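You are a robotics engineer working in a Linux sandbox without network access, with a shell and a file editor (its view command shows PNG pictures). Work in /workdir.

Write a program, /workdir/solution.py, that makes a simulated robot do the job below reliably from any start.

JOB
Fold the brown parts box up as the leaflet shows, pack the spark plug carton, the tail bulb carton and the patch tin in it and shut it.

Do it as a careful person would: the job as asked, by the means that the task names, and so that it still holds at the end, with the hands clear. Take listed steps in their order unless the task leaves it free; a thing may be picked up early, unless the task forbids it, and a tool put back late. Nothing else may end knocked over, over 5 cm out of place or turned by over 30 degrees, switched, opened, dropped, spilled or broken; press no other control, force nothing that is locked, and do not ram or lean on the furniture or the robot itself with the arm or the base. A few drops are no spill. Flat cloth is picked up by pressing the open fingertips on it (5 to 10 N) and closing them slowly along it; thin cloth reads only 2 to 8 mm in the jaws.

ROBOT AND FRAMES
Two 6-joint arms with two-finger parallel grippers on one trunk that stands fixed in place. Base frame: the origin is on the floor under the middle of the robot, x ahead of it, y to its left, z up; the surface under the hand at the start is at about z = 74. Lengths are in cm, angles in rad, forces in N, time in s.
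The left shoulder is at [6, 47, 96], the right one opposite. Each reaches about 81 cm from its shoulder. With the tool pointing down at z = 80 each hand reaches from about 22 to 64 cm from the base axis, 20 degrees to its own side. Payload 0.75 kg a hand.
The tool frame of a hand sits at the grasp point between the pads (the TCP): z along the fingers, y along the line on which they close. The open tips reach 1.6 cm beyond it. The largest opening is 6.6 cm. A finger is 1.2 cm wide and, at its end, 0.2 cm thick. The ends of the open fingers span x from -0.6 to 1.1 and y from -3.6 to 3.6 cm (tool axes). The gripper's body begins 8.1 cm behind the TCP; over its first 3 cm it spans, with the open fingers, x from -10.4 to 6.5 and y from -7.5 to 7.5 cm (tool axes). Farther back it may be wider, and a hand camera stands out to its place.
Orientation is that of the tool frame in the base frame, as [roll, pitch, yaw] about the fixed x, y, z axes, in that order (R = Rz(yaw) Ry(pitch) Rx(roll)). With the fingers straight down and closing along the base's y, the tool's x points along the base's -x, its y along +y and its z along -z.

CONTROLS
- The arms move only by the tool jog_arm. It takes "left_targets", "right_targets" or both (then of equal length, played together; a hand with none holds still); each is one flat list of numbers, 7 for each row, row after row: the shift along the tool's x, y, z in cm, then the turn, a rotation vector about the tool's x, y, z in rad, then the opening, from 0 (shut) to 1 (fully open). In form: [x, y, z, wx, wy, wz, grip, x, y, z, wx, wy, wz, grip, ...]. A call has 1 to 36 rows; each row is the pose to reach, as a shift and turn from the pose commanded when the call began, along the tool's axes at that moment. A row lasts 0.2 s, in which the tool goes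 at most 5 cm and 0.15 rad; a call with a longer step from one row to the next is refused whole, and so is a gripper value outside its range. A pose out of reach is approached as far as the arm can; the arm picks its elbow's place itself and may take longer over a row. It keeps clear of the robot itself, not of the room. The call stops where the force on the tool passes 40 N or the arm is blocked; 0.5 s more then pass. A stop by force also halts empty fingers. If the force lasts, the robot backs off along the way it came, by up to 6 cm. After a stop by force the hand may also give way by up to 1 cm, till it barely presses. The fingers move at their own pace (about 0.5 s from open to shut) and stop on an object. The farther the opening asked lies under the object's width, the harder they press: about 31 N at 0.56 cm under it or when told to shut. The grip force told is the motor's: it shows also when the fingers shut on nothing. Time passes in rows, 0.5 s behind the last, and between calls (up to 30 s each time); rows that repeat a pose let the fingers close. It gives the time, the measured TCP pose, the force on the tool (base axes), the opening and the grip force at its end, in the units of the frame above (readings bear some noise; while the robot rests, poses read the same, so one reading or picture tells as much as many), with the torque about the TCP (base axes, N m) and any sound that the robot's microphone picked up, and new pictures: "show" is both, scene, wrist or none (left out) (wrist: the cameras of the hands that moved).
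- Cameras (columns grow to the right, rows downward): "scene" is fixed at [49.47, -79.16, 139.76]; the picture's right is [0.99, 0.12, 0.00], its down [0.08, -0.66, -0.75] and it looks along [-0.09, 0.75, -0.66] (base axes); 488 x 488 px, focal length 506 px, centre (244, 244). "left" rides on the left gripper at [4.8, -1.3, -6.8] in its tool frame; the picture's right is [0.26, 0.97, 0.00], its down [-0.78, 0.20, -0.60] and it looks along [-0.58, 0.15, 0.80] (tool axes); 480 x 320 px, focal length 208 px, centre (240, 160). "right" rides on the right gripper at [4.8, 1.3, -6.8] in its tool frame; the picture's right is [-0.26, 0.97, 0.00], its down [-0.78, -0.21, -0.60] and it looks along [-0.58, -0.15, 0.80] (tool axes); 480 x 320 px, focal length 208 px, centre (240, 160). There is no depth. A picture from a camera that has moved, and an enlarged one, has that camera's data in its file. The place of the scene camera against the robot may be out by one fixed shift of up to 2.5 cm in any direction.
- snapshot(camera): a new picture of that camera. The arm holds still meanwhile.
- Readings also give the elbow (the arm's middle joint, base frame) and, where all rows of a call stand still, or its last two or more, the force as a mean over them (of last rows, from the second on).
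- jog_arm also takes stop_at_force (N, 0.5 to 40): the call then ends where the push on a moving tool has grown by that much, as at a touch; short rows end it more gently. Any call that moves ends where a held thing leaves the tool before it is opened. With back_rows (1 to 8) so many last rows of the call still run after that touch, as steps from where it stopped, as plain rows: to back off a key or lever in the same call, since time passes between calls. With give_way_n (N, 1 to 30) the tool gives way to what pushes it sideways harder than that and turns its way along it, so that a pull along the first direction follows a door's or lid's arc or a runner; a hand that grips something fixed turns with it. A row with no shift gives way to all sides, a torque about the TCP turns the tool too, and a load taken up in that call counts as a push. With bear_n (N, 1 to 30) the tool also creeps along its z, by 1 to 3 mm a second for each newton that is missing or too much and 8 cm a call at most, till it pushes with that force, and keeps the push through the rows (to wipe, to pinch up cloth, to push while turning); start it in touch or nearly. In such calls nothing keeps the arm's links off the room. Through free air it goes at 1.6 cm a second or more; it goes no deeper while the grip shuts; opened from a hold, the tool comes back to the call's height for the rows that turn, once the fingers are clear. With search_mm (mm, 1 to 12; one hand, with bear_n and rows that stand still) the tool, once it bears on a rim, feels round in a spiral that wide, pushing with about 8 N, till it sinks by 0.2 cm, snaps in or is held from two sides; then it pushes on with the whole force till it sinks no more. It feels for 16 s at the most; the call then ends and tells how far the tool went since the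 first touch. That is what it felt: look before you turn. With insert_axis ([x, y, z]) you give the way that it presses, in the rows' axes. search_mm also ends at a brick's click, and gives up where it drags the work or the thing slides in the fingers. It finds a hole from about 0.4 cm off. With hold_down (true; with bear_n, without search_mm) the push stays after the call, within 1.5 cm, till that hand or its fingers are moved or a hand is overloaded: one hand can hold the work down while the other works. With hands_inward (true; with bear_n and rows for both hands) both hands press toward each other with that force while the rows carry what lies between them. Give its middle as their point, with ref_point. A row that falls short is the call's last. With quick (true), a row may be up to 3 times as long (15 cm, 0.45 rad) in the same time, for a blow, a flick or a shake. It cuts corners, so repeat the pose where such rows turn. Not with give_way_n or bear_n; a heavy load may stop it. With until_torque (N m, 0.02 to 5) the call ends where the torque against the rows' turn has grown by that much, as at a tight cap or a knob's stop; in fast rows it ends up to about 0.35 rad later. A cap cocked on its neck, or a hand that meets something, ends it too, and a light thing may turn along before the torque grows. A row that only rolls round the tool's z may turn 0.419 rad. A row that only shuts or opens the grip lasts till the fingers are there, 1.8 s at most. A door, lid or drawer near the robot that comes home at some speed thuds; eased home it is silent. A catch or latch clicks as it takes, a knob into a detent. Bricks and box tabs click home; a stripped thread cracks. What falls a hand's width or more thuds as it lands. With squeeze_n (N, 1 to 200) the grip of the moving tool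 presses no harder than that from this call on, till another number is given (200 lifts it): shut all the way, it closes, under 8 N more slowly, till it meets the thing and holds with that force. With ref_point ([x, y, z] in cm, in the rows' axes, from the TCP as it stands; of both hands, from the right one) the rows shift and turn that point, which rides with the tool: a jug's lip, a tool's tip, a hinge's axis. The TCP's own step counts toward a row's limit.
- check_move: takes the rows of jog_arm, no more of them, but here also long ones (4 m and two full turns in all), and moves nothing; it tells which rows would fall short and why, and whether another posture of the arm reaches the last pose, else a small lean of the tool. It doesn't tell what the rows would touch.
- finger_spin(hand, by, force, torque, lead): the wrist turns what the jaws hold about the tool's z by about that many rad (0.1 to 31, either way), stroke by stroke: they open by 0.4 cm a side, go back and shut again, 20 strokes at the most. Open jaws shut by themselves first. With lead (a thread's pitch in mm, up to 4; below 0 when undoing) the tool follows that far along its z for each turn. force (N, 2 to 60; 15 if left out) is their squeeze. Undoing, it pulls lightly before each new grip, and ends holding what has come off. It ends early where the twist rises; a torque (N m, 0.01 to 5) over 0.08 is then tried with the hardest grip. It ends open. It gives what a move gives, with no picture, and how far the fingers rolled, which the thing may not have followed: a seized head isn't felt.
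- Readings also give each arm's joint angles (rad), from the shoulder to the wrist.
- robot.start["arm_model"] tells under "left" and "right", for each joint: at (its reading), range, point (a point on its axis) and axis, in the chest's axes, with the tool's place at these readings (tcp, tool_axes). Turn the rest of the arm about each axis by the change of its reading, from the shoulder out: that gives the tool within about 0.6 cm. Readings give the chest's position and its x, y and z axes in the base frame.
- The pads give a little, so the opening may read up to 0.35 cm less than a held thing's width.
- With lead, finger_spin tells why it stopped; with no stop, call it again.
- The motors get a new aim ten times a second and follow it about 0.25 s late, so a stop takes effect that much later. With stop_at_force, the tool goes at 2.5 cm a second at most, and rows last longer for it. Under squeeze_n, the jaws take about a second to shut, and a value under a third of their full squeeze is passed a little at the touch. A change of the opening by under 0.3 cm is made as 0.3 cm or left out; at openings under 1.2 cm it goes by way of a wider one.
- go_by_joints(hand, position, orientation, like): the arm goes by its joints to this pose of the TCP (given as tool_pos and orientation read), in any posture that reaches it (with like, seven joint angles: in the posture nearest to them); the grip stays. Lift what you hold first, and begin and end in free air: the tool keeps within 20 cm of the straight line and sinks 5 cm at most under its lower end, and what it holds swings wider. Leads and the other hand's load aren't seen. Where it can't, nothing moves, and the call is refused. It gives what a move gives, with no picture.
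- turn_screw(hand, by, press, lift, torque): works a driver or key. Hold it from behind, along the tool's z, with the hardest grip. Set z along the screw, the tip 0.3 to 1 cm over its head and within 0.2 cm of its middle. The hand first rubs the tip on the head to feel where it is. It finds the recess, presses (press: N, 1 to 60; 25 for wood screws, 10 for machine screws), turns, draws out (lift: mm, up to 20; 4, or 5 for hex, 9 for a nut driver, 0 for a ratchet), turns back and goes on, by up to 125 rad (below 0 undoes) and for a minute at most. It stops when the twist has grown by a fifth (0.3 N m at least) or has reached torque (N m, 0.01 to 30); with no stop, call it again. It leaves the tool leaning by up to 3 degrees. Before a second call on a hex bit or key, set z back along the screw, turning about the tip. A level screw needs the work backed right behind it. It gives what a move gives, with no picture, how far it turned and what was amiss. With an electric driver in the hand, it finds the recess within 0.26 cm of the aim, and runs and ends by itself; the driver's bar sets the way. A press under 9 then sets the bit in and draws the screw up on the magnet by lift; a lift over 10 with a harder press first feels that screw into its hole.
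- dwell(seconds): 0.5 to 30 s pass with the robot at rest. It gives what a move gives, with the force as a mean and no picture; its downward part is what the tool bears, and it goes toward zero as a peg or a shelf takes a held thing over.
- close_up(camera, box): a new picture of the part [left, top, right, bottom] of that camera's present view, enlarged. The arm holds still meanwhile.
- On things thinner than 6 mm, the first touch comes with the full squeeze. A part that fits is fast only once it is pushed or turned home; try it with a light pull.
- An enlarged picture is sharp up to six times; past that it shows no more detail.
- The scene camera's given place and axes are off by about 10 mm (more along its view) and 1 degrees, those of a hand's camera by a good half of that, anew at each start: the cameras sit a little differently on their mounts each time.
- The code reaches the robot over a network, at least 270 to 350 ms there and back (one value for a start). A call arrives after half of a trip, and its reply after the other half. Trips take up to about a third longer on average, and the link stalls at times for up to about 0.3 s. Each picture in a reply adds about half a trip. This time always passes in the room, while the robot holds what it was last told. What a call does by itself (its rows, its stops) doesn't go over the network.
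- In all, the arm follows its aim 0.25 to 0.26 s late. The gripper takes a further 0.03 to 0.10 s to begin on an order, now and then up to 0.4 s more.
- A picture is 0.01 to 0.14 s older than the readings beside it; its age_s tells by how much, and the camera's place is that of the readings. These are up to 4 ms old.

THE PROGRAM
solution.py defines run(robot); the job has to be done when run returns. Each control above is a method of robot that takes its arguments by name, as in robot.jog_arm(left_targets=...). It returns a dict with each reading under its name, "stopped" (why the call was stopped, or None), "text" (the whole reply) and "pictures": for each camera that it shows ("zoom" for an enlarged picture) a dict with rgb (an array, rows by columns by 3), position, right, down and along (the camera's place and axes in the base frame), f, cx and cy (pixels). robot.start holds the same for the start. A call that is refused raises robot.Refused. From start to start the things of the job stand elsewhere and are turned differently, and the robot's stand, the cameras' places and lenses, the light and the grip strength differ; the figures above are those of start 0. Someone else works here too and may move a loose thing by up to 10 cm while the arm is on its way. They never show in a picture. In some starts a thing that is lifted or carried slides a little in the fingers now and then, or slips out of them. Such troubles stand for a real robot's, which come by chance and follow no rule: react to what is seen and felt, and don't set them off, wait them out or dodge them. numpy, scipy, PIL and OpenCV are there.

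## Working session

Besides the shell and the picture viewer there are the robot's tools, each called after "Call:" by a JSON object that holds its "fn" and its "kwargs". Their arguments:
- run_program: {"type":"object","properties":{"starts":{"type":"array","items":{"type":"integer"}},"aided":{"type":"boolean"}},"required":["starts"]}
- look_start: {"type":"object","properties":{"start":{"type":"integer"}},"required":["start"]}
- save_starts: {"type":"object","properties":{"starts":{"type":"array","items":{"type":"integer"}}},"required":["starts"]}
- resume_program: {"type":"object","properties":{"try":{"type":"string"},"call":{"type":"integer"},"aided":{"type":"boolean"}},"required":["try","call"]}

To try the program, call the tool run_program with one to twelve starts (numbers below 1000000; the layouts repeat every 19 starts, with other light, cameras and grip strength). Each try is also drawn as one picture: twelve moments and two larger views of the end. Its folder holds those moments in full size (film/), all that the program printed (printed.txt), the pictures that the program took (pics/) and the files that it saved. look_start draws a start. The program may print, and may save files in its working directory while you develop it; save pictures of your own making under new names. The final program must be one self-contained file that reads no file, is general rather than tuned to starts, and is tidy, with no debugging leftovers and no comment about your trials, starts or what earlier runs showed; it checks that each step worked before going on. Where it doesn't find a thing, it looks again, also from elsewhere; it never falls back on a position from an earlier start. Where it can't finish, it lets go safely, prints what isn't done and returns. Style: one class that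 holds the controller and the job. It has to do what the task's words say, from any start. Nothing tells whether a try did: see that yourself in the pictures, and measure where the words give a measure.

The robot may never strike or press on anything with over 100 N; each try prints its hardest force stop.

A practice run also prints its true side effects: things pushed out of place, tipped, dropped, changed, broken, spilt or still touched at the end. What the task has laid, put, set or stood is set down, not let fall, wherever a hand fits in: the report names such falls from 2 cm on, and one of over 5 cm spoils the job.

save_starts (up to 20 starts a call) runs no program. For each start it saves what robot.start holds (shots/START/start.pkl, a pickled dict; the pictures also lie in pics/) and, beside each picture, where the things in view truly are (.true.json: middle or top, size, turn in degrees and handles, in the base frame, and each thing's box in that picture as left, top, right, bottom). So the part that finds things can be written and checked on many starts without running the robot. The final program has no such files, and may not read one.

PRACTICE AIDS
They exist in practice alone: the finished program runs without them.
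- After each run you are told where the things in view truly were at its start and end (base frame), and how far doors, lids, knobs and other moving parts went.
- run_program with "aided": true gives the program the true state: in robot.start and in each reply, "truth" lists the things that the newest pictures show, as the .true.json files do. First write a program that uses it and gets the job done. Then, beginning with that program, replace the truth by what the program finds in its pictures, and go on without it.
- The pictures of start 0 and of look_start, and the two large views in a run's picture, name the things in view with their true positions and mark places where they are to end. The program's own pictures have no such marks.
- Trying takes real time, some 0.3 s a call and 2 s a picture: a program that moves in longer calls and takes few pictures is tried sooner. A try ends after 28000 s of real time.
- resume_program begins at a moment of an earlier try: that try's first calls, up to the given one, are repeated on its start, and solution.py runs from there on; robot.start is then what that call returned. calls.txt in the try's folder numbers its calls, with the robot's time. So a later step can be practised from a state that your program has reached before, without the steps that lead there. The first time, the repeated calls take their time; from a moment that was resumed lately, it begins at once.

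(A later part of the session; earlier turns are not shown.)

```bash
cd /workdir; cat src/a_head.py src/b_sight.py
```

```text
"""Folds the parts box as its leaflet shows, packs three things in it and shuts it.

Lengths are in cm and forces in N; angles are in degrees, except joint angles and rotation vectors.
The work frame is the base frame, mirrored in y where needed so that the lid lies towards -y.
The box frame has its origin on the table under the middle of the floor, Y towards the lid, X across.
"""
import re
from collections import namedtuple
from contextlib import suppress
from types import SimpleNamespace as Record

import cv2
import numpy as np
from scipy.spatial.distance import cdist
from scipy.spatial.transform import Rotation

rad, deg, norm = np.radians, np.degrees, np.linalg.norm


def vec(*values):
    return np.array(values, float)


def rotation(vector):
    return cv2.Rodrigues(np.asarray(vector, float))[0]


def turn_between(start, end):
    """The rotation vector from one orientation to another, in the axes of the first."""
    return Rotation.from_matrix(start.T @ end).as_rotvec()


def about_y(angle):
    c, s = np.cos(angle), np.sin(angle)
    return np.array([[c, 0, s], [0, 1, 0], [-s, 0, c]])


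def about_z(angle):
    c, s = np.cos(angle), np.sin(angle)
    return np.array([[c, -s, 0], [s, c, 0], [0, 0, 1]])


def polar(length, angle):
    return length * vec(np.cos(rad(angle)), np.sin(rad(angle)))


def bearing(vector):
    return deg(np.arctan2(vector[1], vector[0]))


def wrapped(angle, period=360):
    return (angle + period / 2) % period - period / 2


UP = vec(0, 0, 1)
TABLE = 74.0
TABLE_FRICTION = .35

# ---------------------------------------------------------------------------------------------- the arms

UPPER_ARM, FOREARM, HAND = vec(5.95, 0, 30), 30.0, 19.97
JOINT_LOW, JOINT_HIGH = vec(-3.05, -1.81, .035, -3.05, -1.83, -3.05), vec(3.05, 1.22, 3.1, 3.05, 2.2, 3.05)
JOINT_STIFFNESS = vec(43, 215, 215, 78, 37, 10.4)            # N m / rad
JOINT_SAG = vec(0, 2.6, 2.0, 5, 3, 0) / 1000                 # rad per N m of the arm's own weight
JOINT_DRAG = vec(1.3, 1, 3, 1.5, 3, 1) / 1000                # rad of lag from friction ...
JOINT_DRAG_LOADED = vec(0, 1.65, 1, 0, 0, 0) / 1000          # ... and its growth per N m of load
OPEN = 6.6
TIP = vec(.35, 0, 1.65)                                      # the end of the shut fingers, in tool axes
HEEL = vec(.85, 0, 1.65)                                     # their lowest corner while the tool leans forwards
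INNER, MIDDLE, OUTER = -1, 0, 1

Way = namedtuple("Way", "pos rot width force", defaults=(None,) * 4)


def links(shoulder, q):
    """The TCP's place and orientation, and the point and axis of each joint."""
    waist = about_z(q[0])
    upper = waist @ about_y(q[1])
    fore = upper @ about_y(q[2])
    rolled = fore @ about_z(q[3])
    tool = rolled @ about_y(q[4]) @ about_z(q[5])
    elbow = shoulder + upper @ UPPER_ARM
    wrist = elbow + fore[:, 2] * FOREARM
    return Record(pos=wrist + tool[:, 2] * HAND, rot=tool, elbow=elbow, wrist=wrist,
                  crook=shoulder + upper[:, 2] * UPPER_ARM[2],
                  points=np.array([shoulder, shoulder, elbow, wrist, wrist, wrist]),
                  axes=np.array([UP, waist[:, 1], waist[:, 1], fore[:, 2], rolled[:, 1], tool[:, 2]]))


def posture(shoulder, pos, rot):
    """The joint angles for a pose of the TCP, or None where it is out of reach."""
    wrist = pos - rot[:, 2] * HAND - shoulder
    upper, crook = norm(UPPER_ARM), np.arctan2(UPPER_ARM[0], UPPER_ARM[2])
    cosine = (wrist @ wrist - upper ** 2 - FOREARM ** 2) / (2 * upper * FOREARM)
    if abs(cosine) > 1:
        return None
    bend = np.arccos(cosine)
    waist = np.arctan2(wrist[1], wrist[0])
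    lean = np.arctan2(norm(wrist[:2]), wrist[2]) - np.arctan2(FOREARM * np.sin(bend), upper + FOREARM * cosine)
    hand = (about_z(waist) @ about_y(lean + bend)).T @ rot
    q = vec(waist, lean - crook, bend + crook, np.arctan2(hand[1, 2], hand[0, 2]),
            np.arccos(np.clip(hand[2, 2], -1, 1)), np.arctan2(hand[2, 1], -hand[2, 0]))
    return q if ((JOINT_LOW < q) & (q < JOINT_HIGH)).all() else None


def at_ease(shoulder, pos, rot):
    """Whether the arm takes a pose with its elbow and its wrist well bent and its wrist not wound up."""
    q = posture(shoulder, pos, rot)
    return q is not None and q[2] > .85 and q[1] < 1.1 and .3 < q[4] < 2 and abs(q[3]) < 1.2 and abs(q[5]) < 2


def own_weight(arm):
    """The torque (N m) that the weight of the arm, given by its links, puts on each joint."""
    masses = ((.48, arm.elbow, 2), (.85, (arm.elbow + arm.wrist) / 2, 3), (.95, arm.wrist + 8 * arm.rot[:, 2], 5))
    return sum(-.0981 * kg * np.cross(arm.axes, place - arm.points)[:, 2] * (np.arange(6) < carriers)
               for kg, place, carriers in masses)


def tool_rot(heading, tilt=0, roll=0):
    """The tool pointing down, leaning by tilt towards the heading, with its jaws across that heading.
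    The roll raises the finger on the left of the heading."""
    return (about_z(rad(heading)) @ rotation([rad(roll), 0, 0]) @ about_y(-rad(tilt)) @ np.diag([-1., 1, -1]))


# ----------------------------------------------------------------------------------------------- the box

BOARD = .3
WALL = 5.1                                                   # from crease to crease
LID = 14.3
FRONT = 7.65                                                 # from the middle to the front and back creases
SIDE = 9.65
RIM_HEIGHT = 5.45
SET = .62                                                    # the part of a bend that a crease keeps
MIDDLE_STATION, LID_STATION, SHUT_STATION = vec(37, 0, 180), vec(43, -2, 180), vec(41, 0, 180)     # poses of the box
SPRUNG = [{"back": back, "lid": lid, "flap": 52} for back, lid in ((50, 35), (58, 44), (72, 52))]  # a lid that has sprung up

Panel = namedtuple("Panel", "parent hinge outward outline")


def blank_panels():
    """The flat blank: each panel with its parent, its crease and its outline, anticlockwise."""
    def whole(*half):
        return [*half, *((-x, y) for x, y in half[::-1])]

    panels = {
        "floor": (None, (0, 0), (0, 1), whole((9.65, -7.65), (9.65, 7.65))),
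        "front": ("floor", (0, -7.65), (0, -1), whole((9.72, -12.85), (9.72, -7.65))),
        "top": ("front", (0, -12.78), (0, -1), whole((9.33, -13.44), (9.33, -12.78))),
        "inner": ("top", (0, -13.44), (0, -1), whole((8.98, -18.35), (9.3, -13.44))),
        "back": ("floor", (0, 7.65), (0, 1), whole((9.62, 7.65), (9.62, 12.75))),
        "lid": ("back", (0, 12.75), (0, 1), whole((9.23, 12.75), (9.23, 27.1))),
        "flap": ("lid", (0, 27.05), (0, 1), whole((8.72, 27.05), (7.57, 31.45))),
    }
    halves = {
        "side": ("floor", (9.65, 0), (1, 0), [(9.65, -7.3), (14.72, -7.3), (14.72, 7.3), (9.65, 7.3)]),
        "front ear": ("side", (0, -7.3), (0, -1),
                      [(9.95, -13.25), (13.5, -13.25), (14.5, -11.25), (14.5, -7.3), (9.95, -7.3)]),
        "back ear": ("side", (0, 7.3), (0, 1), [(9.95, 7.3), (14.5, 7.3), (14.5, 11.25), (13.5, 13.25), (9.95, 13.25)]),
        "wing": ("lid", (9.2, 0), (1, 0), [(9.2, 13.35), (10.6, 13.85), (11.8, 14.95), (12.7, 16.5), (13.47, 18.2),
                                           (13.47, 24.8), (9.2, 26.4)]),
        "tab": ("inner", (0, -18.35), (0, -1), [(3.75, -18.68), (6.8, -18.68), (7, -18.35), (3.58, -18.35)]),
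    }
    for hand, sign in (("near", 1), ("far", -1)):
        for name, (parent, hinge, outward, outline) in halves.items():
            panels[f"{hand} {name}"] = (f"{hand} side" if parent == "side" else parent, vec(*hinge) * (sign, 1),
                                        vec(*outward) * (sign, 1), (np.array(outline) * (sign, 1))[::sign])
    return {name: Panel(parent, vec(*hinge, BOARD / 2), vec(*outward, 0), np.array(outline, float))
            for name, (parent, hinge, outward, outline) in panels.items()}


PANELS = blank_panels()


def panel_frames(pose, folds):
    """Where each panel's flat coordinates lie in the work frame, as rotations and shifts."""
    frames = {None: (about_z(rad(pose[2])), vec(pose[0], pose[1], TABLE))}
    for name, panel in PANELS.items():
        rot, shift = frames[panel.parent]
        fold = rotation(vec(panel.outward[1], -panel.outward[0], 0) * rad(folds[name]))
        frames[name] = (rot @ fold, shift + rot @ (panel.hinge - fold @ panel.hinge))
    return tuple(np.array([frames[name][part] for name in PANELS]) for part in (0, 1))


def rim_samples(spacing=.6):
    """Points along the rim of both faces of each panel: panel index, point, outward direction, rim direction."""
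    samples = []
    for index, panel in enumerate(PANELS.values()):
        for start, end in zip(panel.outline, np.roll(panel.outline, -1, 0)):
            length = norm(end - start)
            along = (end - start) / length
            for distance in np.linspace(.35, length - .35, int(length / spacing)) if length > 1.2 else ():
                samples += [(index, vec(*(start + along * distance), face), vec(along[1], -along[0], 0), vec(*along, 0))
                            for face in (0, BOARD)]
    return Record(**dict(zip(("panel", "point", "outward", "along"), map(np.array, zip(*samples)))))


RIM = rim_samples()


def carried(way, start, end):
    """Where a way comes to if it rides with the box from one pose to another."""
    turn = about_z(rad(end[2] - start[2]))
    return Way(vec(*end[:2], 0) + turn @ (way.pos - vec(*start[:2], 0)), turn @ way.rot)


def on_lid(back, lid, along=LID, flap=0, down=0, out=0):
    """(Y, z) of a point that lies along the lid, down the flap, and out from the panel's middle plane."""
    last = back + lid + (flap if down else 0)
    return vec(FRONT, BOARD / 2) + polar(WALL, back) + polar(along, back + lid) + polar(down, last) + polar(out, last - 90)

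# ----------------------------------------------------------------------------------------------- pictures

# hue: OpenCV range; vivid: least saturation and chroma; slot: X in the box
Thing = namedtuple("Thing", "size hue vivid slot")
THINGS = {
    "patch tin": Thing(vec(7.5, 4.6, 2.0), (50, 88), (25, 12), 4.3),
    "tail bulb carton": Thing(vec(5.8, 2.8, 2.6), (98, 125), (45, 22), -5.0),
    "spark plug carton": Thing(vec(8.5, 2.4, 2.4), (17, 34), (155, 22), -.8),
}
SLOT_Y = 1.4
GRIP_HEIGHT = 1.0                                            # of the fingertips over a thing's underside
CARRY_HEIGHT = 3.5                                           # of that underside over the table


def estimate(residuals, spread, start=None, weight=1.0, rounds=3):
    """Robust Gauss-Newton fit of values expected within spread of zero. Returns them and their information."""
    values = np.zeros(len(spread)) if start is None else start
    for _ in range(rounds):
        misses = residuals(values)
        slopes = np.array([residuals(values + step) - misses for step in np.diag(spread * 1e-4)]) * 1e4
        weighted = slopes * weight / (1 + misses ** 2)
        information = weighted @ slopes.T + np.eye(len(spread))
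        values = values - spread * np.linalg.solve(information, weighted @ misses + values / spread)
    return values, information / np.outer(spread, spread)


def shifted(camera, error):
    return camera[0] + error[:3], rotation(error[3:]) @ camera[1]


def project(view, camera, points):
    """The pixels and depths of points."""
    seen = (points - camera[0]) @ camera[1]
    return seen[..., :2] / np.maximum(seen[..., 2:], .5) * view.focus + view.centre, seen[..., 2]


def sight_lines(view, camera, pixels):
    """The direction through each pixel, per unit of depth."""
    return np.c_[(pixels - view.centre) / view.focus, np.ones(len(pixels))] @ camera[1].T


def look_up(image, pixels, outside=0):
    """The values of a one-channel image at a table of pixels."""
    return cv2.remap(image, pixels.astype("f4"), None, cv2.INTER_LINEAR, borderValue=outside)


def placed(frames, panels, points, moved=True):
    return np.einsum("nij,nj->ni", frames[0][panels], points) + frames[1][panels] * moved


def board_depths(frames, origin, lines):
    """How far each of the lines from the origin goes until it meets a panel."""
    depths = np.full(len(lines), np.inf)
    for panel, rot, shift in zip(PANELS.values(), *frames):
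        start, ways = (origin - shift) @ rot, lines @ rot
        edges = np.roll(panel.outline, -1, 0) - panel.outline
        normals = edges[:, ::-1] * (1, -1) / norm(edges, axis=1)[:, None]
        normals = np.r_[np.c_[normals, np.zeros(len(edges))], [UP, -UP]]
        limits = np.r_[(normals[:-2, :2] * panel.outline).sum(1), BOARD, 0]
        rates = ways @ normals.T + 1e-12
        reach = (limits - normals @ start) / rates
        entry = np.where(rates < 0, reach, 0).max(1)
        depths = np.where(entry < np.where(rates > 0, reach, np.inf).min(1), np.minimum(depths, entry), depths)
    return depths


def silhouette(view, camera, frames, whole=False):
    """The rim samples that bound the box in a picture, with their pixels, normals and pixels per cm.
    The whole of it includes the inner edges, which stand out against farther parts of the box."""
    points = placed(frames, RIM.panel, RIM.point)
    pixels, depths = project(view, camera, points)
    index = np.flatnonzero((depths > 4) & (pixels > 2).all(1) & (pixels < vec(*view.tint.shape[::-1]) - 3).all(1))
    points, pixels, scale = points[index], pixels[index], view.focus / depths[index]
    along = project(view, camera, points + .02 * placed(frames, RIM.panel[index], RIM.along[index], False))[0] - pixels
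    outward = RIM.outward[index] + np.outer(RIM.point[index, 2] / BOARD * 2 - 1, UP)
    outward = project(view, camera, points + .02 * placed(frames, RIM.panel[index], outward, False))[0] - pixels
    normals = along[:, ::-1] * (1, -1) / (norm(along, axis=1)[:, None] + 1e-9)
    normals *= np.sign((normals * outward).sum(1))[:, None]
    beyond = np.min([board_depths(frames, camera[0], sight_lines(view, camera, pixels + normals * gap * scale[:, None]))
                     for gap in (.02, .45)], 0) - depths[index]
    free = (norm(along, axis=1) > .005 * scale) & (beyond > 1.2 if whole else np.isinf(beyond))
    return Record(index=index[free], pixels=pixels[free], normals=normals[free], scale=scale[free],
                  points=points[free], inner=np.isfinite(beyond[free]))


def find_edges(view, camera, frames, reach):
    """The edges of brown board in a picture, within reach (cm) of where the silhouette is expected."""
    rim = silhouette(view, camera, frames)
    if not len(rim.index):
        return Record(index=rim.index, pixels=rim.pixels, normals=rim.normals, scale=rim.scale, visible=0)
    radius = np.clip(reach * rim.scale, 2.5, 30)[:, None]
    steps = np.arange(-np.ceil(radius.max()) - 3, radius.max() + 3.1, .5)
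    line = rim.pixels[:, None] + rim.normals[:, None] * steps[:, None]
    tint, brown, hidden = look_up(view.tint, line), look_up(view.brown, line), look_up(view.hidden, line, 1)
    steps = steps[6:-6]
    fall = np.maximum(tint[:, 4:-8] - tint[:, 8:-4], 0) * (brown[:, :-12] > .5) * (brown[:, 12:] < .5)
    best = (fall * np.exp(-.5 * (steps / radius) ** 2) * (abs(steps) <= radius)).argmax(1)
    weights = (fall * (abs(steps - steps[best, None]) <= 1)) ** 2
    offsets = weights @ steps / (weights.sum(1) + 1e-9)
    rows = np.arange(len(best))
    found = (fall[rows, best] > .15 * view.contrast) & (np.maximum(hidden[rows, best], hidden[rows, best + 12]) < .1)
    return Record(index=rim.index[found], pixels=(rim.pixels + rim.normals * offsets[:, None])[found],
                  normals=rim.normals[found], scale=rim.scale[found],
                  visible=(hidden[:, len(steps) // 2:len(steps) // 2 + 13].max(1) < .1).sum())


def align(views, pose, folds, spreads, reaches):
    """Fits the box's pose, some of its folds and the cameras' errors to the edges in the views.
    spreads: those of the pose, of the folds by name, and of each view's camera."""
    pose_spread, fold_spreads, camera_spreads = spreads
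    first = 3 + len(fold_spreads)
    spread = np.concatenate([pose_spread, list(fold_spreads.values()), *camera_spreads])

    def state(values):
        changed = {name: folds[name] + change for name, change in zip(fold_spreads, values[3:])}
        cameras = [shifted(view.camera, error) for view, error in zip(views, values[first:].reshape(-1, 6))]
        return pose + values[:3], {**folds, **changed}, cameras

    def misses(values):
        *box, cameras = state(values)
        frames = panel_frames(*box)
        return np.concatenate([
            ((project(view, camera, placed(frames, RIM.panel[found.index], RIM.point[found.index]))[0] - found.pixels)
             * found.normals).sum(1) / (.4 + found.scale * max(.04, reach / 5))
            for view, camera, found in zip(views, cameras, edges)])

    values = np.zeros(len(spread))
    for reach in reaches:
        *box, cameras = state(values)
        edges = [find_edges(view, camera, panel_frames(*box), reach) for view, camera in zip(views, cameras)]
        values, information = estimate(misses, spread, values, weight=.2)
    matched = (abs(misses(values)) < 2).sum()
    pose, folds, cameras = state(values)
    doubt = np.sqrt(np.diag(np.linalg.inv(information)))
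    return Record(pose=pose, folds=folds, cameras=cameras, matched=matched, information=information,
                  share=matched / max(1, sum(found.visible for found in edges)),
                  doubt=doubt[:3], fold_doubt=dict(zip(fold_spreads, doubt[3:])))


def agreement(view, pose, folds, shifts):
    """For each shift of the box, how many points on both sides of its silhouette agree with the picture."""
    rim = silhouette(view, view.camera, panel_frames(pose, folds))
    some = slice(None, None, len(rim.index) // 150 + 1)
    across = np.c_[rim.normals[some], np.zeros(len(rim.index[some]))] @ view.camera[1].T
    score = np.zeros(len(shifts))
    for side in (-1, 1) if len(across) else ():
        pixels, depths = project(view, view.camera, rim.points[some] + .6 * side * across + shifts[:, None])
        score -= side * (look_up(view.evidence, pixels) * (depths > 2)).sum(1) * some.step
    return score


def support(views, cameras, pose, folds):
    """How much more of the box's edges is borne out by the views than not. Edges that overlap count once."""
    score, frames = 0, panel_frames(pose, folds)
    for view, camera in zip(views, cameras):
        rim = silhouette(view, camera, frames, whole=True)
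        if len(rim.index):
            line = rim.pixels[:, None] + (rim.normals * rim.scale[:, None])[:, None] * np.linspace(-.4, .4, 11)[:, None]
            light, brown, hidden = look_up(view.light, line), look_up(view.brown, line), look_up(view.hidden, line, 1)
            inner = (np.ptp(light[:, 2:-2], 1) / .24).clip(0, 1) * np.minimum(brown[:, 0], brown[:, -1])
            edge = np.where(rim.inner, inner, brown[:, 2] - brown[:, -3]).clip(0, 1)
            crowd = np.exp(-.5 * (cdist(rim.pixels, rim.pixels) / (.35 * rim.scale[:, None])) ** 2).sum(1)
            score += (2 * edge - 1) / crowd @ (hidden[:, 2:-2].max(1) < .1)
    return score


def search(views, pose, folds, span, turn):
    """The pose within span (cm) and turn (degrees) at which the box's silhouette fits the views best."""
    for spacing in (1.5, .5):
        grid, turns = (step * np.arange(-(most // step), most // step + 1)
                       for most, step in ((span, spacing), (turn, 3 * spacing)))
        shifts = np.array([(x, y, 0) for x in grid for y in grid])
        scores = np.array([sum(agreement(view, pose + angle * UP, folds, shifts) for view in views) for angle in turns])
        angle, shift = np.unravel_index(scores.argmax(), scores.shape)
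        pose, span, turn = pose + shifts[shift] + turns[angle] * UP, 1.5, 4.5
    return pose


def fit_thing(view, thing, floor):
    """Fits the thing's shape to each patch of its colour in a view. Returns pairs of misfit (cm) and pose."""
    hue, saturation, _ = cv2.split(cv2.cvtColor(view.balanced, cv2.COLOR_RGB2HSV))
    mask = ((thing.hue[0] <= hue) & (hue <= thing.hue[1]) & (saturation > thing.vivid[0])
            & (np.ptp(view.balanced, 2) > thing.vivid[1]))
    count, labels = cv2.connectedComponents(cv2.dilate(mask.astype("u1"), np.ones((7, 7), "u1")))
    corners = np.array([(x, y, z) for x in (-.5, .5) for y in (-.5, .5) for z in (0, 1)]) * thing.size
    ways = np.array([polar(1, angle) for angle in range(0, 360, 10)])
    found = []
    for label in range(1, count):
        patch = np.argwhere((labels == label) & mask)[:, ::-1].astype(float)
        line = sight_lines(view, view.camera, patch.mean(0)[None])[0]
        depth = (TABLE + floor + thing.size[2] / 2 - view.camera[0][2]) / min(line[2], -1e-3)
        middle, scale = view.camera[0] + line * depth, view.focus / depth
        if len(patch) < .5 * thing.size[1] * thing.size[2] * scale ** 2 or not (20 < middle[0] < 80 and abs(middle[1]) < 65):
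            continue
        farthest = patch[(patch @ ways.T).argmax(0)]
        covered = look_up(view.hidden, (farthest + 3 * ways)[None], 1)[0] > .5

        def misses(values):
            points = corners @ about_z(rad(heading + values[2])).T + vec(*(middle[:2] + values[:2]), TABLE + floor)
            gaps = (project(view, view.camera, points)[0] @ ways.T).max(0) - (farthest * ways).sum(1) + values[3]
            return np.where(covered & (gaps > 0), 0, gaps) / (1 + .1 * scale)

        fits = []
        for heading in (0, 45, 90, 135):
            values = estimate(misses, vec(3, 3, 30, .4), rounds=8)[0]
            fits.append((abs(misses(values)).mean() * (1 / scale + .1) + .3 * covered.mean() + .2 / scale,
                         vec(*(middle[:2] + values[:2]), heading + values[2])))
        found.append(min(fits, key=lambda fit: fit[0]))
    return found


class Miss(Exception):
    """A step did not come off."""


# turn from the blank's bearing, distance beyond it, height, spin, tilt, roll
SWEEP = ((0, -12, 22, 0, 15, 0), (8, -4, 15, 55, 10, 0), (4, -4, 13, 60, 5, 30), (0, 0, 12, 10, 35, 0),
         (-6, 0, 15, -50, 15, 0), (-4, 0, 13, -55, 5, -30), (0, -8, 11, 5, 5, 0), (0, -4, 20, 0, 10, 0))
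```

```bash
cd /workdir; cat src/f_look.py src/g_hand.py
```

```text
    # ------------------------------------------------------------------------------------ finding the box

    def fit_box(self, views, pose, folds, sought=None):
        """Fits the box to views, starting from a pose and folds; the sought fold may stand at any angle."""
        cameras = [vec(.04, .04, .04, .002, .002, .002) if view.arm else vec(.2, .2, .2, .001, .001, .001) for view in views]

        def fitted(pose, folds, *reaches):
            loose = {name: 6.0 for name, panel in PANELS.items()
                     if name == sought or folds[name] > 3 or (name.endswith("ear") and folds[panel.parent] > 60)}
            return align(views, pose, folds, (vec(2, 2, 5), loose, cameras), reaches)

        fit = fitted(pose, folds, 1.4, .8, .4, .25)
        if sought:
            angles = range(-36 if sought.endswith("ear") else 0, 93 if sought == "lid" else 113, 4)
            folds = max(({**fit.folds, sought: angle} for angle in angles),
                        key=lambda folds: support(views, fit.cameras, fit.pose, folds))
            fit = fitted(fit.pose, folds, .8, .4, .25)
        fit.support = support(views, fit.cameras, fit.pose, fit.folds)
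        return fit

    def look(self, arm=None, sought=None, guesses=({},)):
        """Finds the box anew, with the scene camera and with a hand's camera, and tells how far it has moved.
        The guesses are the ways in which its folds may have changed."""
        views = [self.scene_view(self.from_box(0, 5, 3))] + [self.hand_view(arm) for arm in [arm] if arm]
        guesses = [{**self.folds, **guess} for guess in guesses]
        fit = max((self.fit_box(views, self.pose, folds, sought) for folds in guesses), key=lambda fit: fit.support)
        if fit.share < .75:
            wide = views + [self.scene_view(), *(self.hand_view(other) for other in self.arms if other is not arm)]
            poses = [search(wide, self.pose, folds, 12, 30) for folds in guesses]
            views[0] = self.scene_view(vec(*poses[0][:2], TABLE + 3), 34)
            fit = max((self.fit_box(views, pose, folds, sought) for pose, folds in [(fit.pose, fit.folds), *zip(poses, guesses)]),
                      key=lambda fit: fit.support)
        if fit.share < .5:
            raise Miss("the box is not seen")
        moved = norm(fit.pose[:2] - self.pose[:2]) + 10 * abs(rad(fit.pose[2] - self.pose[2]))
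        self.pose, self.folds = fit.pose, fit.folds
        return moved

    # --------------------------------------------------------------------------------- finding the things

    def spot(self, name, view, floor=0.0, worst=.36):
        """The pose of a thing in a view, or None."""
        misfit, place = min(fit_thing(view, THINGS[name], floor), key=lambda fit: fit[0], default=(worst, None))
        return place if misfit < worst else None

    def survey(self):
        """Views of the table, first as the arms stand and then from other places."""
        yield self.scene_view()
        for x, y, heading in ((27, 46, 0), (30, 25, 0), (38, 35, -35), (30, 30, 40)):
            for arm in self.arms:
                self.travel(arm, Way(vec(x, y * arm.side, 98), tool_rot(heading * arm.side, 5), OPEN), 20)
                yield self.hand_view(arm)
            yield self.scene_view()

    def locate(self, *names):
        """Looks for things until each of them has been seen."""
        missing = [name for name in names if self.places.get(name) is None]
        if missing:
            for view in self.survey():
                self.places.update({name: self.spot(name, view, worst=.3) for name in missing})
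                missing = [name for name in missing if self.places[name] is None]
                if not missing:
                    break
            else:
                raise Miss(f"the {missing[0]} was not found")
            for arm in self.arms:
                self.park(arm, 20)

    # --------------------------------------------------------------------------------- carrying the things

    def plan_carry(self, name, goals, most_roll):
        """The arm, the grasp and the set-down that take a thing to one of the goals (x, y, floor, heading)."""
        place = self.places[name]
        arm = self.front_arm if place[1] > 0 else self.lid_arm
        rolls = sorted(range(-most_roll, most_roll + 1, 6), key=abs)
        for roll in rolls:
            for x, y, floor, heading in goals:
                for tilt in (10, 5, 15, 0, 20, 25, -5, 30, -10):
                    for start, end in ((a, b) for a in (place[2], place[2] + 180) for b in (heading, heading + 180)):
                        ends = [Way(vec(*where, TABLE + low + GRIP_HEIGHT) - rot @ TIP, rot) for where, low, rot in (
                            (place[:2], 0, tool_rot(start, tilt, roll)), ((x, y), floor, tool_rot(end, tilt, roll)))]
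                        if all(at_ease(arm.shoulder, way.pos + up * UP, way.rot) for way in ends for up in (0, 7)):
                            return Record(arm=arm, grasp=ends[0], goal=ends[1])
        return None

    def approach(self, name, goals, most_roll):
        """Brings a hand over a thing and sees that it still lies there. Returns the plan to carry it, or None."""
        for _ in range(4):
            self.locate(name)
            expected, plan = self.places[name], self.plan_carry(name, goals, most_roll)
            if plan is None:
                return None
            arm = plan.arm
            self.park(self.other(arm))
            self.travel(arm, Way(plan.grasp.pos + 7 * UP, plan.grasp.rot, OPEN))
            self.settle(arm)
            place = self.places[name] = self.spot(name, self.hand_view(arm))
            if place is not None and norm(place[:2] - expected[:2]) < 2 and abs(wrapped(place[2] - expected[2], 180)) < 20:
                plan = self.plan_carry(name, goals, most_roll)
                if plan and plan.arm is arm and norm(turn_between(arm.aim.rot, plan.grasp.rot)) < .5:
                    return plan
        return None

    def carry(self, name, goals, most_roll=0, into_box=False):
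        """Picks a thing up and sets it down at one of the goals. Tells whether it got there in the fingers."""
        plan = self.approach(name, goals, most_roll)
        if plan is None:
            return False
        arm, goal, breadth = plan.arm, plan.goal, THINGS[name].size[1]

        def held():
            return abs(self.opening(arm) - breadth) < .6

        def hover(way, height):
            self.move(arm, *self.swing(arm, Way(way.pos + height * UP, way.rot), CARRY_HEIGHT + GRIP_HEIGHT))

        def set_down(way, height):
            self.move(arm, Way(way.pos + height * UP, way.rot))
            self.settle(arm)
            self.move(arm, Way(way.pos + UP), Way(way.pos - .1 * UP), step=.8, rest=2)
            if held():
                self.places[name] = vec(*(way.pos + way.rot @ TIP)[:2], bearing(way.rot[:, 1]) + 90)

        self.move(arm, Way(plan.grasp.pos + 2.6 * UP, plan.grasp.rot, min(OPEN, breadth + 2.6)))
        self.settle(arm)
        self.move(arm, plan.grasp, step=1)
        self.move(arm, Way(width=0), rest=3, squeeze_n=7)
        self.places[name], height = None, 6.7 if into_box else CARRY_HEIGHT
        try:
            if held():
                hover(goal, height)
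            if held() and into_box:
                before = self.pose
                self.look(arm)
                goal = carried(goal, before, self.pose)
            if held():
                set_down(goal, height)
        except Miss:
            hover(plan.grasp, CARRY_HEIGHT)
            set_down(plan.grasp, CARRY_HEIGHT)
            raise
        finally:
            self.move(arm, Way(width=breadth + .9), rest=3)
            self.move(arm, Way(vec(*arm.aim.pos[:2], max(arm.aim.pos[2], TABLE + 11))), step=1.5)
        return self.places[name] is not None

    def put_aside(self, name):
        """Takes a thing to a free spot beside the place where the box is folded."""
        for _ in range(4):
            self.locate(name)
            side = np.sign(self.places[name][1])
            others = [place for other, place in self.places.items() if other != name and place is not None]
            spots = [vec(x, y * side) for y in (47, 50, 44) for x in (44, 50, 38, 54, 35)]
            goals = [(*spot, 0, 0) for spot in spots if all(norm(spot - place[:2]) > 9.5 for place in others)]
            if self.carry(name, goals, most_roll=30):
                return
        raise Miss(f"the {name} could not be put aside")

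    def clear_table(self):
        self.locate(*THINGS)
        for name in sorted(THINGS, key=lambda name: -abs(self.places[name][1])):
            self.locate(name)
            if -40 < self.places[name][1] < 42:
                self.put_aside(name)

    # ------------------------------------------------------------------------------- holding and moving

    def hold(self, arm, x, y, rot, press=10, toe=TIP, z=BOARD, width=0):
        """Presses the fingertips down on the box at a point of its frame."""
        self.travel(arm, self.way(arm, (x, y, 8), rot, width, toe=toe))
        self.move(arm, self.way(arm, (x, y, z + 1), rot, toe=toe))
        self.settle(arm)
        self.move(arm, *(self.way(arm, (x, y, z), rot, force=(0, 0, -push), toe=toe) for push in (0, press)),
                  step=.5, rest=2)

    def lift_off(self, arm, height=8):
        self.move(arm, Way(force=np.zeros(3)), Way(arm.aim.pos + height * UP))

    def let_go(self, arm, width=2.5, back=5):
        self.move(arm, Way(width=width, force=np.zeros(3)), rest=2)
        self.move(arm, Way(arm.aim.pos - back * arm.aim.rot[:, 2]))

    def withdraw(self):
        """Lets go of the box and takes both hands away from it."""
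        for arm in self.arms:
            with suppress(Miss, self.robot.Refused):
                if arm.aim.pos[2] < TABLE + 22:
                    self.let_go(arm, min(OPEN, self.opening(arm) + 1.5), 6)
            with suppress(Miss, self.robot.Refused):
                self.park(arm, 20)

    def drag_flat(self, path, press=6):
        """Draws the box, with its lid laid out flat, along a path of poses under two pressing fingertips."""
        plans = []
        for arm, y in zip(self.arms, (-1, 22)):
            x = min(range(-4, 5, 2), key=lambda x: abs(self.from_box(x, y, 0)[0] - 38))
            points = [carried(Way(self.from_box(x, y, BOARD), np.eye(3)), self.pose, pose).pos for pose in path]
            rot = self.leaning(arm, points, 0)
            self.hold(arm, x, y, rot, press, HEEL)
            plans.append([Way(end - rot @ HEEL, force=press * (TABLE_FRICTION * (end - start) / norm(end - start) - UP))
                          for start, end in zip(points, points[1:])])
        self.move_both(plans, step=5, rest=3)
        self.move_both([[Way(force=-press * UP), Way(force=np.zeros(3)), Way(arm.aim.pos + 10 * UP, width=OPEN)]
                        for arm in self.arms])

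    def drag_by_wall(self, path):
        """Draws the box along a path of poses by its locked front wall."""
        arm = self.front_arm
        self.park(self.lid_arm)
        for tilt in range(8, 49, 5):
            rot = tool_rot(self.pose[2] + 180, tilt)
            ways = [carried(self.way(arm, (0, -7.3, 3.4), rot), self.pose, pose) for pose in path]
            if all(at_ease(arm.shoulder, way.pos + up * UP, way.rot) for way in ways for up in (0, 6)):
                break
        self.travel(arm, self.way(arm, (0, -7.3, 8), rot, 4))
        self.settle(arm)
        self.move(arm, ways[0])
        self.move(arm, Way(width=0), rest=2, squeeze_n=12)
        self.move(arm, *ways[1:], step=1.5, turn=.06, rest=2)
        self.let_go(arm, 3, 7)

    def drag(self, goal):
        """Brings the box to a pose."""
        for _ in range(5):
            change = vec(*(goal - self.pose)[:2], wrapped(goal[2] - self.pose[2]))
            if norm(change[:2]) < 1.5 and abs(change[2]) < 4:
                return
            path = self.pose + np.outer(np.linspace(0, 1, 9), change)
            (self.drag_by_wall if self.locked else self.drag_flat)(path)
            self.pose = path[-1]
            self.look(self.front_arm)
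        raise Miss("the box could not be drawn into place")

    # ------------------------------------------------------------------------------ working on one crease

    def crease_plane(self, arm, name, hinge, outward, heading, tilt=8, length=0):
        """The upright plane across a panel's crease in which a hand works, leaning by the tilt towards the heading.
        The hinge and both directions are given in the box frame."""
        return Record(arm=arm, name=name, hinge=vec(*hinge, 0), outward=vec(*polar(1, outward), 0), heading=heading,
                      sense=np.sign(wrapped(outward - heading)), tilt=tilt, length=length)

    def in_plane(self, plane, toe, out, up, roll, span, press=0, push=0, width=None):
        """The way that puts a toe (INNER, OUTER or their MIDDLE) out from the crease and up from the table.
        The roll raises the outer finger; the toes lie a span apart, which is also asked of the jaws unless a width is.
        The hand presses downwards and pushes inwards."""
        return self.way(plane.arm, plane.hinge + plane.outward * out + UP * up,
                        tool_rot(self.pose[2] + plane.heading, plane.tilt, roll * plane.sense),
                        span if width is None else width, -press * UP - push * plane.outward,
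                        vec(.85 if plane.tilt > 0 else -.15, toe * plane.sense * span / 2, TIP[2]))

    def work(self, plane, toe, *rows, **options):
        self.move(plane.arm, *(self.in_plane(plane, toe, *row) for row in rows), **options)

    def toe_at(self, plane, toe):
        """Where a toe is: out from the crease and up from the table."""
        arm, now = plane.arm, self.measured(plane.arm)
        offset = self.to_box(now.pos + now.rot @ vec(arm.toe[0], toe * plane.sense * self.opening(arm) / 2, TIP[2]))
        return vec((offset - plane.hinge) @ plane.outward, offset[2] - plane.hinge[2])

    def outer_share(self, plane):
        """The part of the push on the table that the outer toe bears."""
        arm = plane.arm
        torque = vec(*self.reply[arm.name + "_ft_torque"]) * self.mirror * self.mirror[1]
        torque = 100 * torque @ self.box_rot() @ np.cross(plane.outward, UP)
        return .5 + torque / max(self.reply[arm.name + "_force"][2], 5) / max(self.opening(arm), 3)

    def straddle(self, plane, press):
        """Presses the inner toe on the board inside a crease and brings the outer finger against the panel's edge."""
        edge = polar(plane.length, self.folds[plane.name])
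        middle, roll = max(edge[0] + .4 + edge[1] / 8, OPEN + .2 - plane.length) - OPEN / 2, -deg(BOARD / OPEN)
        self.work(plane, MIDDLE, (middle, edge[1] + 1.2, roll, OPEN))
        self.settle(plane.arm)
        self.work(plane, MIDDLE, *((middle, up, roll, OPEN) for up in (1, .5, .15)), (middle, .15, roll, OPEN, press),
                  step=1.2, rest=2)
        if edge[1] < .6:
            for _ in range(5):
                share = self.outer_share(plane)
                if .15 < share < .6:
                    break
                roll += -.8 if share <= .15 else .5
                self.work(plane, MIDDLE, (middle, .15, roll, OPEN, press), rest=2)
            plane.hinge[2] += self.toe_at(plane, OUTER)[1] + .08
            self.work(plane, MIDDLE, (middle + .1, .15, roll, OPEN - .7, press), rest=3, squeeze_n=15)
        else:
            self.work(plane, INNER, (middle - OPEN / 2, BOARD, 0, OPEN - .9, press), rest=3, squeeze_n=12)
        return edge[1]

    def bend(self, plane, goal, top=38, squeeze=12, press=20):
        """Bends a panel towards the goal and returns the angle that it should have reached. The hand rolls about its
        inner toe while the outer finger takes the edge along; a panel that stands steeply enough is then pushed on
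        by closing the jaws."""
        high = self.straddle(plane, press)
        out, length = self.toe_at(plane, INNER)[0], plane.length

        def row(roll, angle, bite):
            slant = rad(angle - roll)
            span = (length * np.cos(slant) + .15 - out * np.cos(rad(roll)) if angle - roll < 90
                    else (.15 - out * np.sin(rad(angle))) / np.sin(slant))
            return out, BOARD, roll, min(OPEN, span - min(bite, 0)), press * (1 - roll / 240), 0, span - bite

        path = [(roll, roll + deg(np.arcsin(min(.9, (high - out * np.sin(rad(roll))) / length))), .8)
                for roll in np.linspace(0, top, 13)]
        if path[-1][1] > top + 55 and goal > top + 80:
            most = top + deg(np.arccos((.35 + out * np.cos(rad(top))) / length))
            path += [(top, angle, .1) for angle in np.linspace(top + 80, min(goal, most), 6)]
        path = [point for point in path if point[1] <= goal]
        self.work(plane, INNER, *(row(*point) for point in path), turn=.06, rest=2, squeeze_n=squeeze)
        self.call("dwell", seconds=4)
        press /= 2
        self.work(plane, INNER, *3 * [row(*path[-1])], *(row(roll, angle, -.5) for roll, angle, _ in path[::-1]),
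                  (out, BOARD, 0, OPEN, press), (out, BOARD, 0, OPEN), (out, 1, 0, OPEN), (out, 8, 0, OPEN))
        return path[-1][1]

    def crease(self, plane, station, least, goal, guesses=({},), **options):
        """Bends a panel again and again, with the box at a station, until it stands at the least angle by itself."""
        reached, most = 0, goal + 7
        for _ in range(12):
            self.drag(station)
            self.park(self.other(plane.arm))
            self.travel(plane.arm, self.in_plane(plane, MIDDLE, 2, 8, 0, OPEN), 7.5)
            if self.look(plane.arm, plane.name, guesses) > 2:
                continue
            lack = least - self.folds[plane.name]
            if lack <= 0:
                return
            if reached > goal - 3:
                goal = min(most, goal + (lack + 1.5) / SET)
            reached = self.bend(plane, goal, **options)
        raise Miss(f"the {plane.name} does not stay up")

    def pinching(self, arm):
        return .12 < self.opening(arm) < .6
```

Call:
{"fn": "resume_program", "kwargs": {"try": "084_start27", "call": 412, "aided": true}}

```text
start 27: the program ran to its end; ended at 1050 s after 33 calls; force stops 0; side effects: none; picture: runs/086_start27/film.png
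truly, at the start (base frame, cm): brown parts box middle [41.2, -2.1, 74.1], turned -157.0 degrees; spark plug carton middle [38.1, 38.7, 75.2], turned 15.0 degrees; brown parts box inside top [41.3, -2.2, 74.3], turned -157.0 degrees; tail bulb carton middle [47.7, 28.5, 75.3], turned -175.0 degrees; patch tin middle [49.1, -41.9, 75.0], turned 65.0 degrees; brown parts box inner wall middle [35.0, 12.7, 74.1], turned to -0.0 degrees (shut 90.0, open 0.0); brown parts box wall top middle [36.1, 10.0, 74.1], turned to -0.0 degrees (shut 90.0, open 0.0); brown parts box right side middle [29.9, -6.8, 74.1], turned to 0.0 degrees (shut 90.0, open 0.0); brown parts box front wall middle [37.2, 7.4, 74.1], turned to -0.0 degrees (shut 90.0, open 0.0); brown parts box right back ear middle [33.9, -16.1, 74.1], turned to 0.0 degrees (shut 90.0, open 0.0); brown parts box left front ear middle [48.5, 12.1, 74.1], turned to -0.0 degrees (shut 90.0, open 0.0); brown parts box back wall middle [45.1, -11.5, 74.1], turned to -0.0 degrees (shut 90.0, open 0.0); brown parts box right front ear middle [26.0, 2.7, 74.1], turned to -0.0 degrees (shut 90.0, open 0.0); brown parts box right lid wing middle [38.7, -25.0, 74.1], turned to 0.0 degrees (shut 90.0, open 0.0); brown parts box lid middle [48.9, -20.4, 74.1], turned to 0.0 degrees (shut 90.0, open 0.0); brown parts box left side middle [52.5, 2.7, 74.1], turned to 0.0 degrees (shut 90.0, open 0.0)
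truly, at the end (base frame, cm): brown parts box middle [37.6, -2.8, 74.2], turned 179.0 degrees; spark plug carton middle [43.6, 47.4, 75.2], turned 0.0 degrees; brown parts box inside top [37.6, -3.0, 74.3], turned 179.0 degrees; tail bulb carton middle [53.0, 47.5, 75.3], turned -180.0 degrees; patch tin middle [49.1, -41.9, 75.0], turned 65.0 degrees; brown parts box inner wall middle [37.7, 6.2, 80.1], turned to 80.3 degrees (shut 90.0, open 0.0); brown parts box front wall middle [37.7, 6.5, 76.2], turned to 51.9 degrees (shut 90.0, open 0.0); brown parts box left front ear middle [44.7, 4.7, 77.0], turned to 86.2 degrees (shut 90.0, open 0.0); brown parts box left side middle [47.6, -2.9, 76.7], turned to 83.4 degrees (shut 90.0, open 0.0); brown parts box left back ear middle [44.7, -10.3, 77.0], turned to 86.5 degrees (shut 90.0, open 0.0); brown parts box back wall middle [37.5, -13.0, 74.1], turned to -0.0 degrees (shut 90.0, open 0.0); brown parts box lid flap middle [37.3, -32.0, 74.2], turned to 0.5 degrees (shut 90.0, open 0.0); brown parts box lid middle [37.4, -22.7, 74.1], turned to 0.0 degrees (shut 90.0, open 0.0); brown parts box right lid wing middle [26.3, -22.9, 74.2], turned to 0.2 degrees (shut 90.0, open 0.0); brown parts box left lid wing middle [48.6, -23.1, 74.2], turned to 0.2 degrees (shut 90.0, open 0.0); leaflet middle [83.5, 11.1, 87.3], turned -75.0 degrees
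truly, parts that move: brown parts box inner wall turns from 90 (shut) to 0 (open) degrees: -0 at the start, -0 to 134 on the way, 80.3 at the end; brown parts box wall top turns from 90 (shut) to 0 (open) degrees: -0 at the start, -2.1 to 33.9 on the way, 15.4 at the end; brown parts box right side turns from 90 (shut) to 0 (open) degrees: 0 at the start, 0 to 89.5 on the way, 86.4 at the end; brown parts box front wall turns from 90 (shut) to 0 (open) degrees: -0 at the start, -1 to 91 on the way, 51.9 at the end; brown parts box right back ear turns from 90 (shut) to 0 (open) degrees: 0 at the start, 0 to 88.4 on the way, 87.7 at the end; brown parts box left front ear turns from 90 (shut) to 0 (open) degrees: -0 at the start, -0 to 95.7 on the way, 86.2 at the end; brown parts box back wall turns from 90 (shut) to 0 (open) degrees: -0 at the start, -2.3 to 1.3 on the way, -0 at the end; brown parts box right front ear turns from 90 (shut) to 0 (open) degrees: -0 at the start, -0 to 102.7 on the way, 87.9 at the end
0 front=52 top=15 inner=80 ns=86 nfe=88 nbe=88 fs=83 ffe=86 fbe=86 box(37.6,-2.8,179)t0
```

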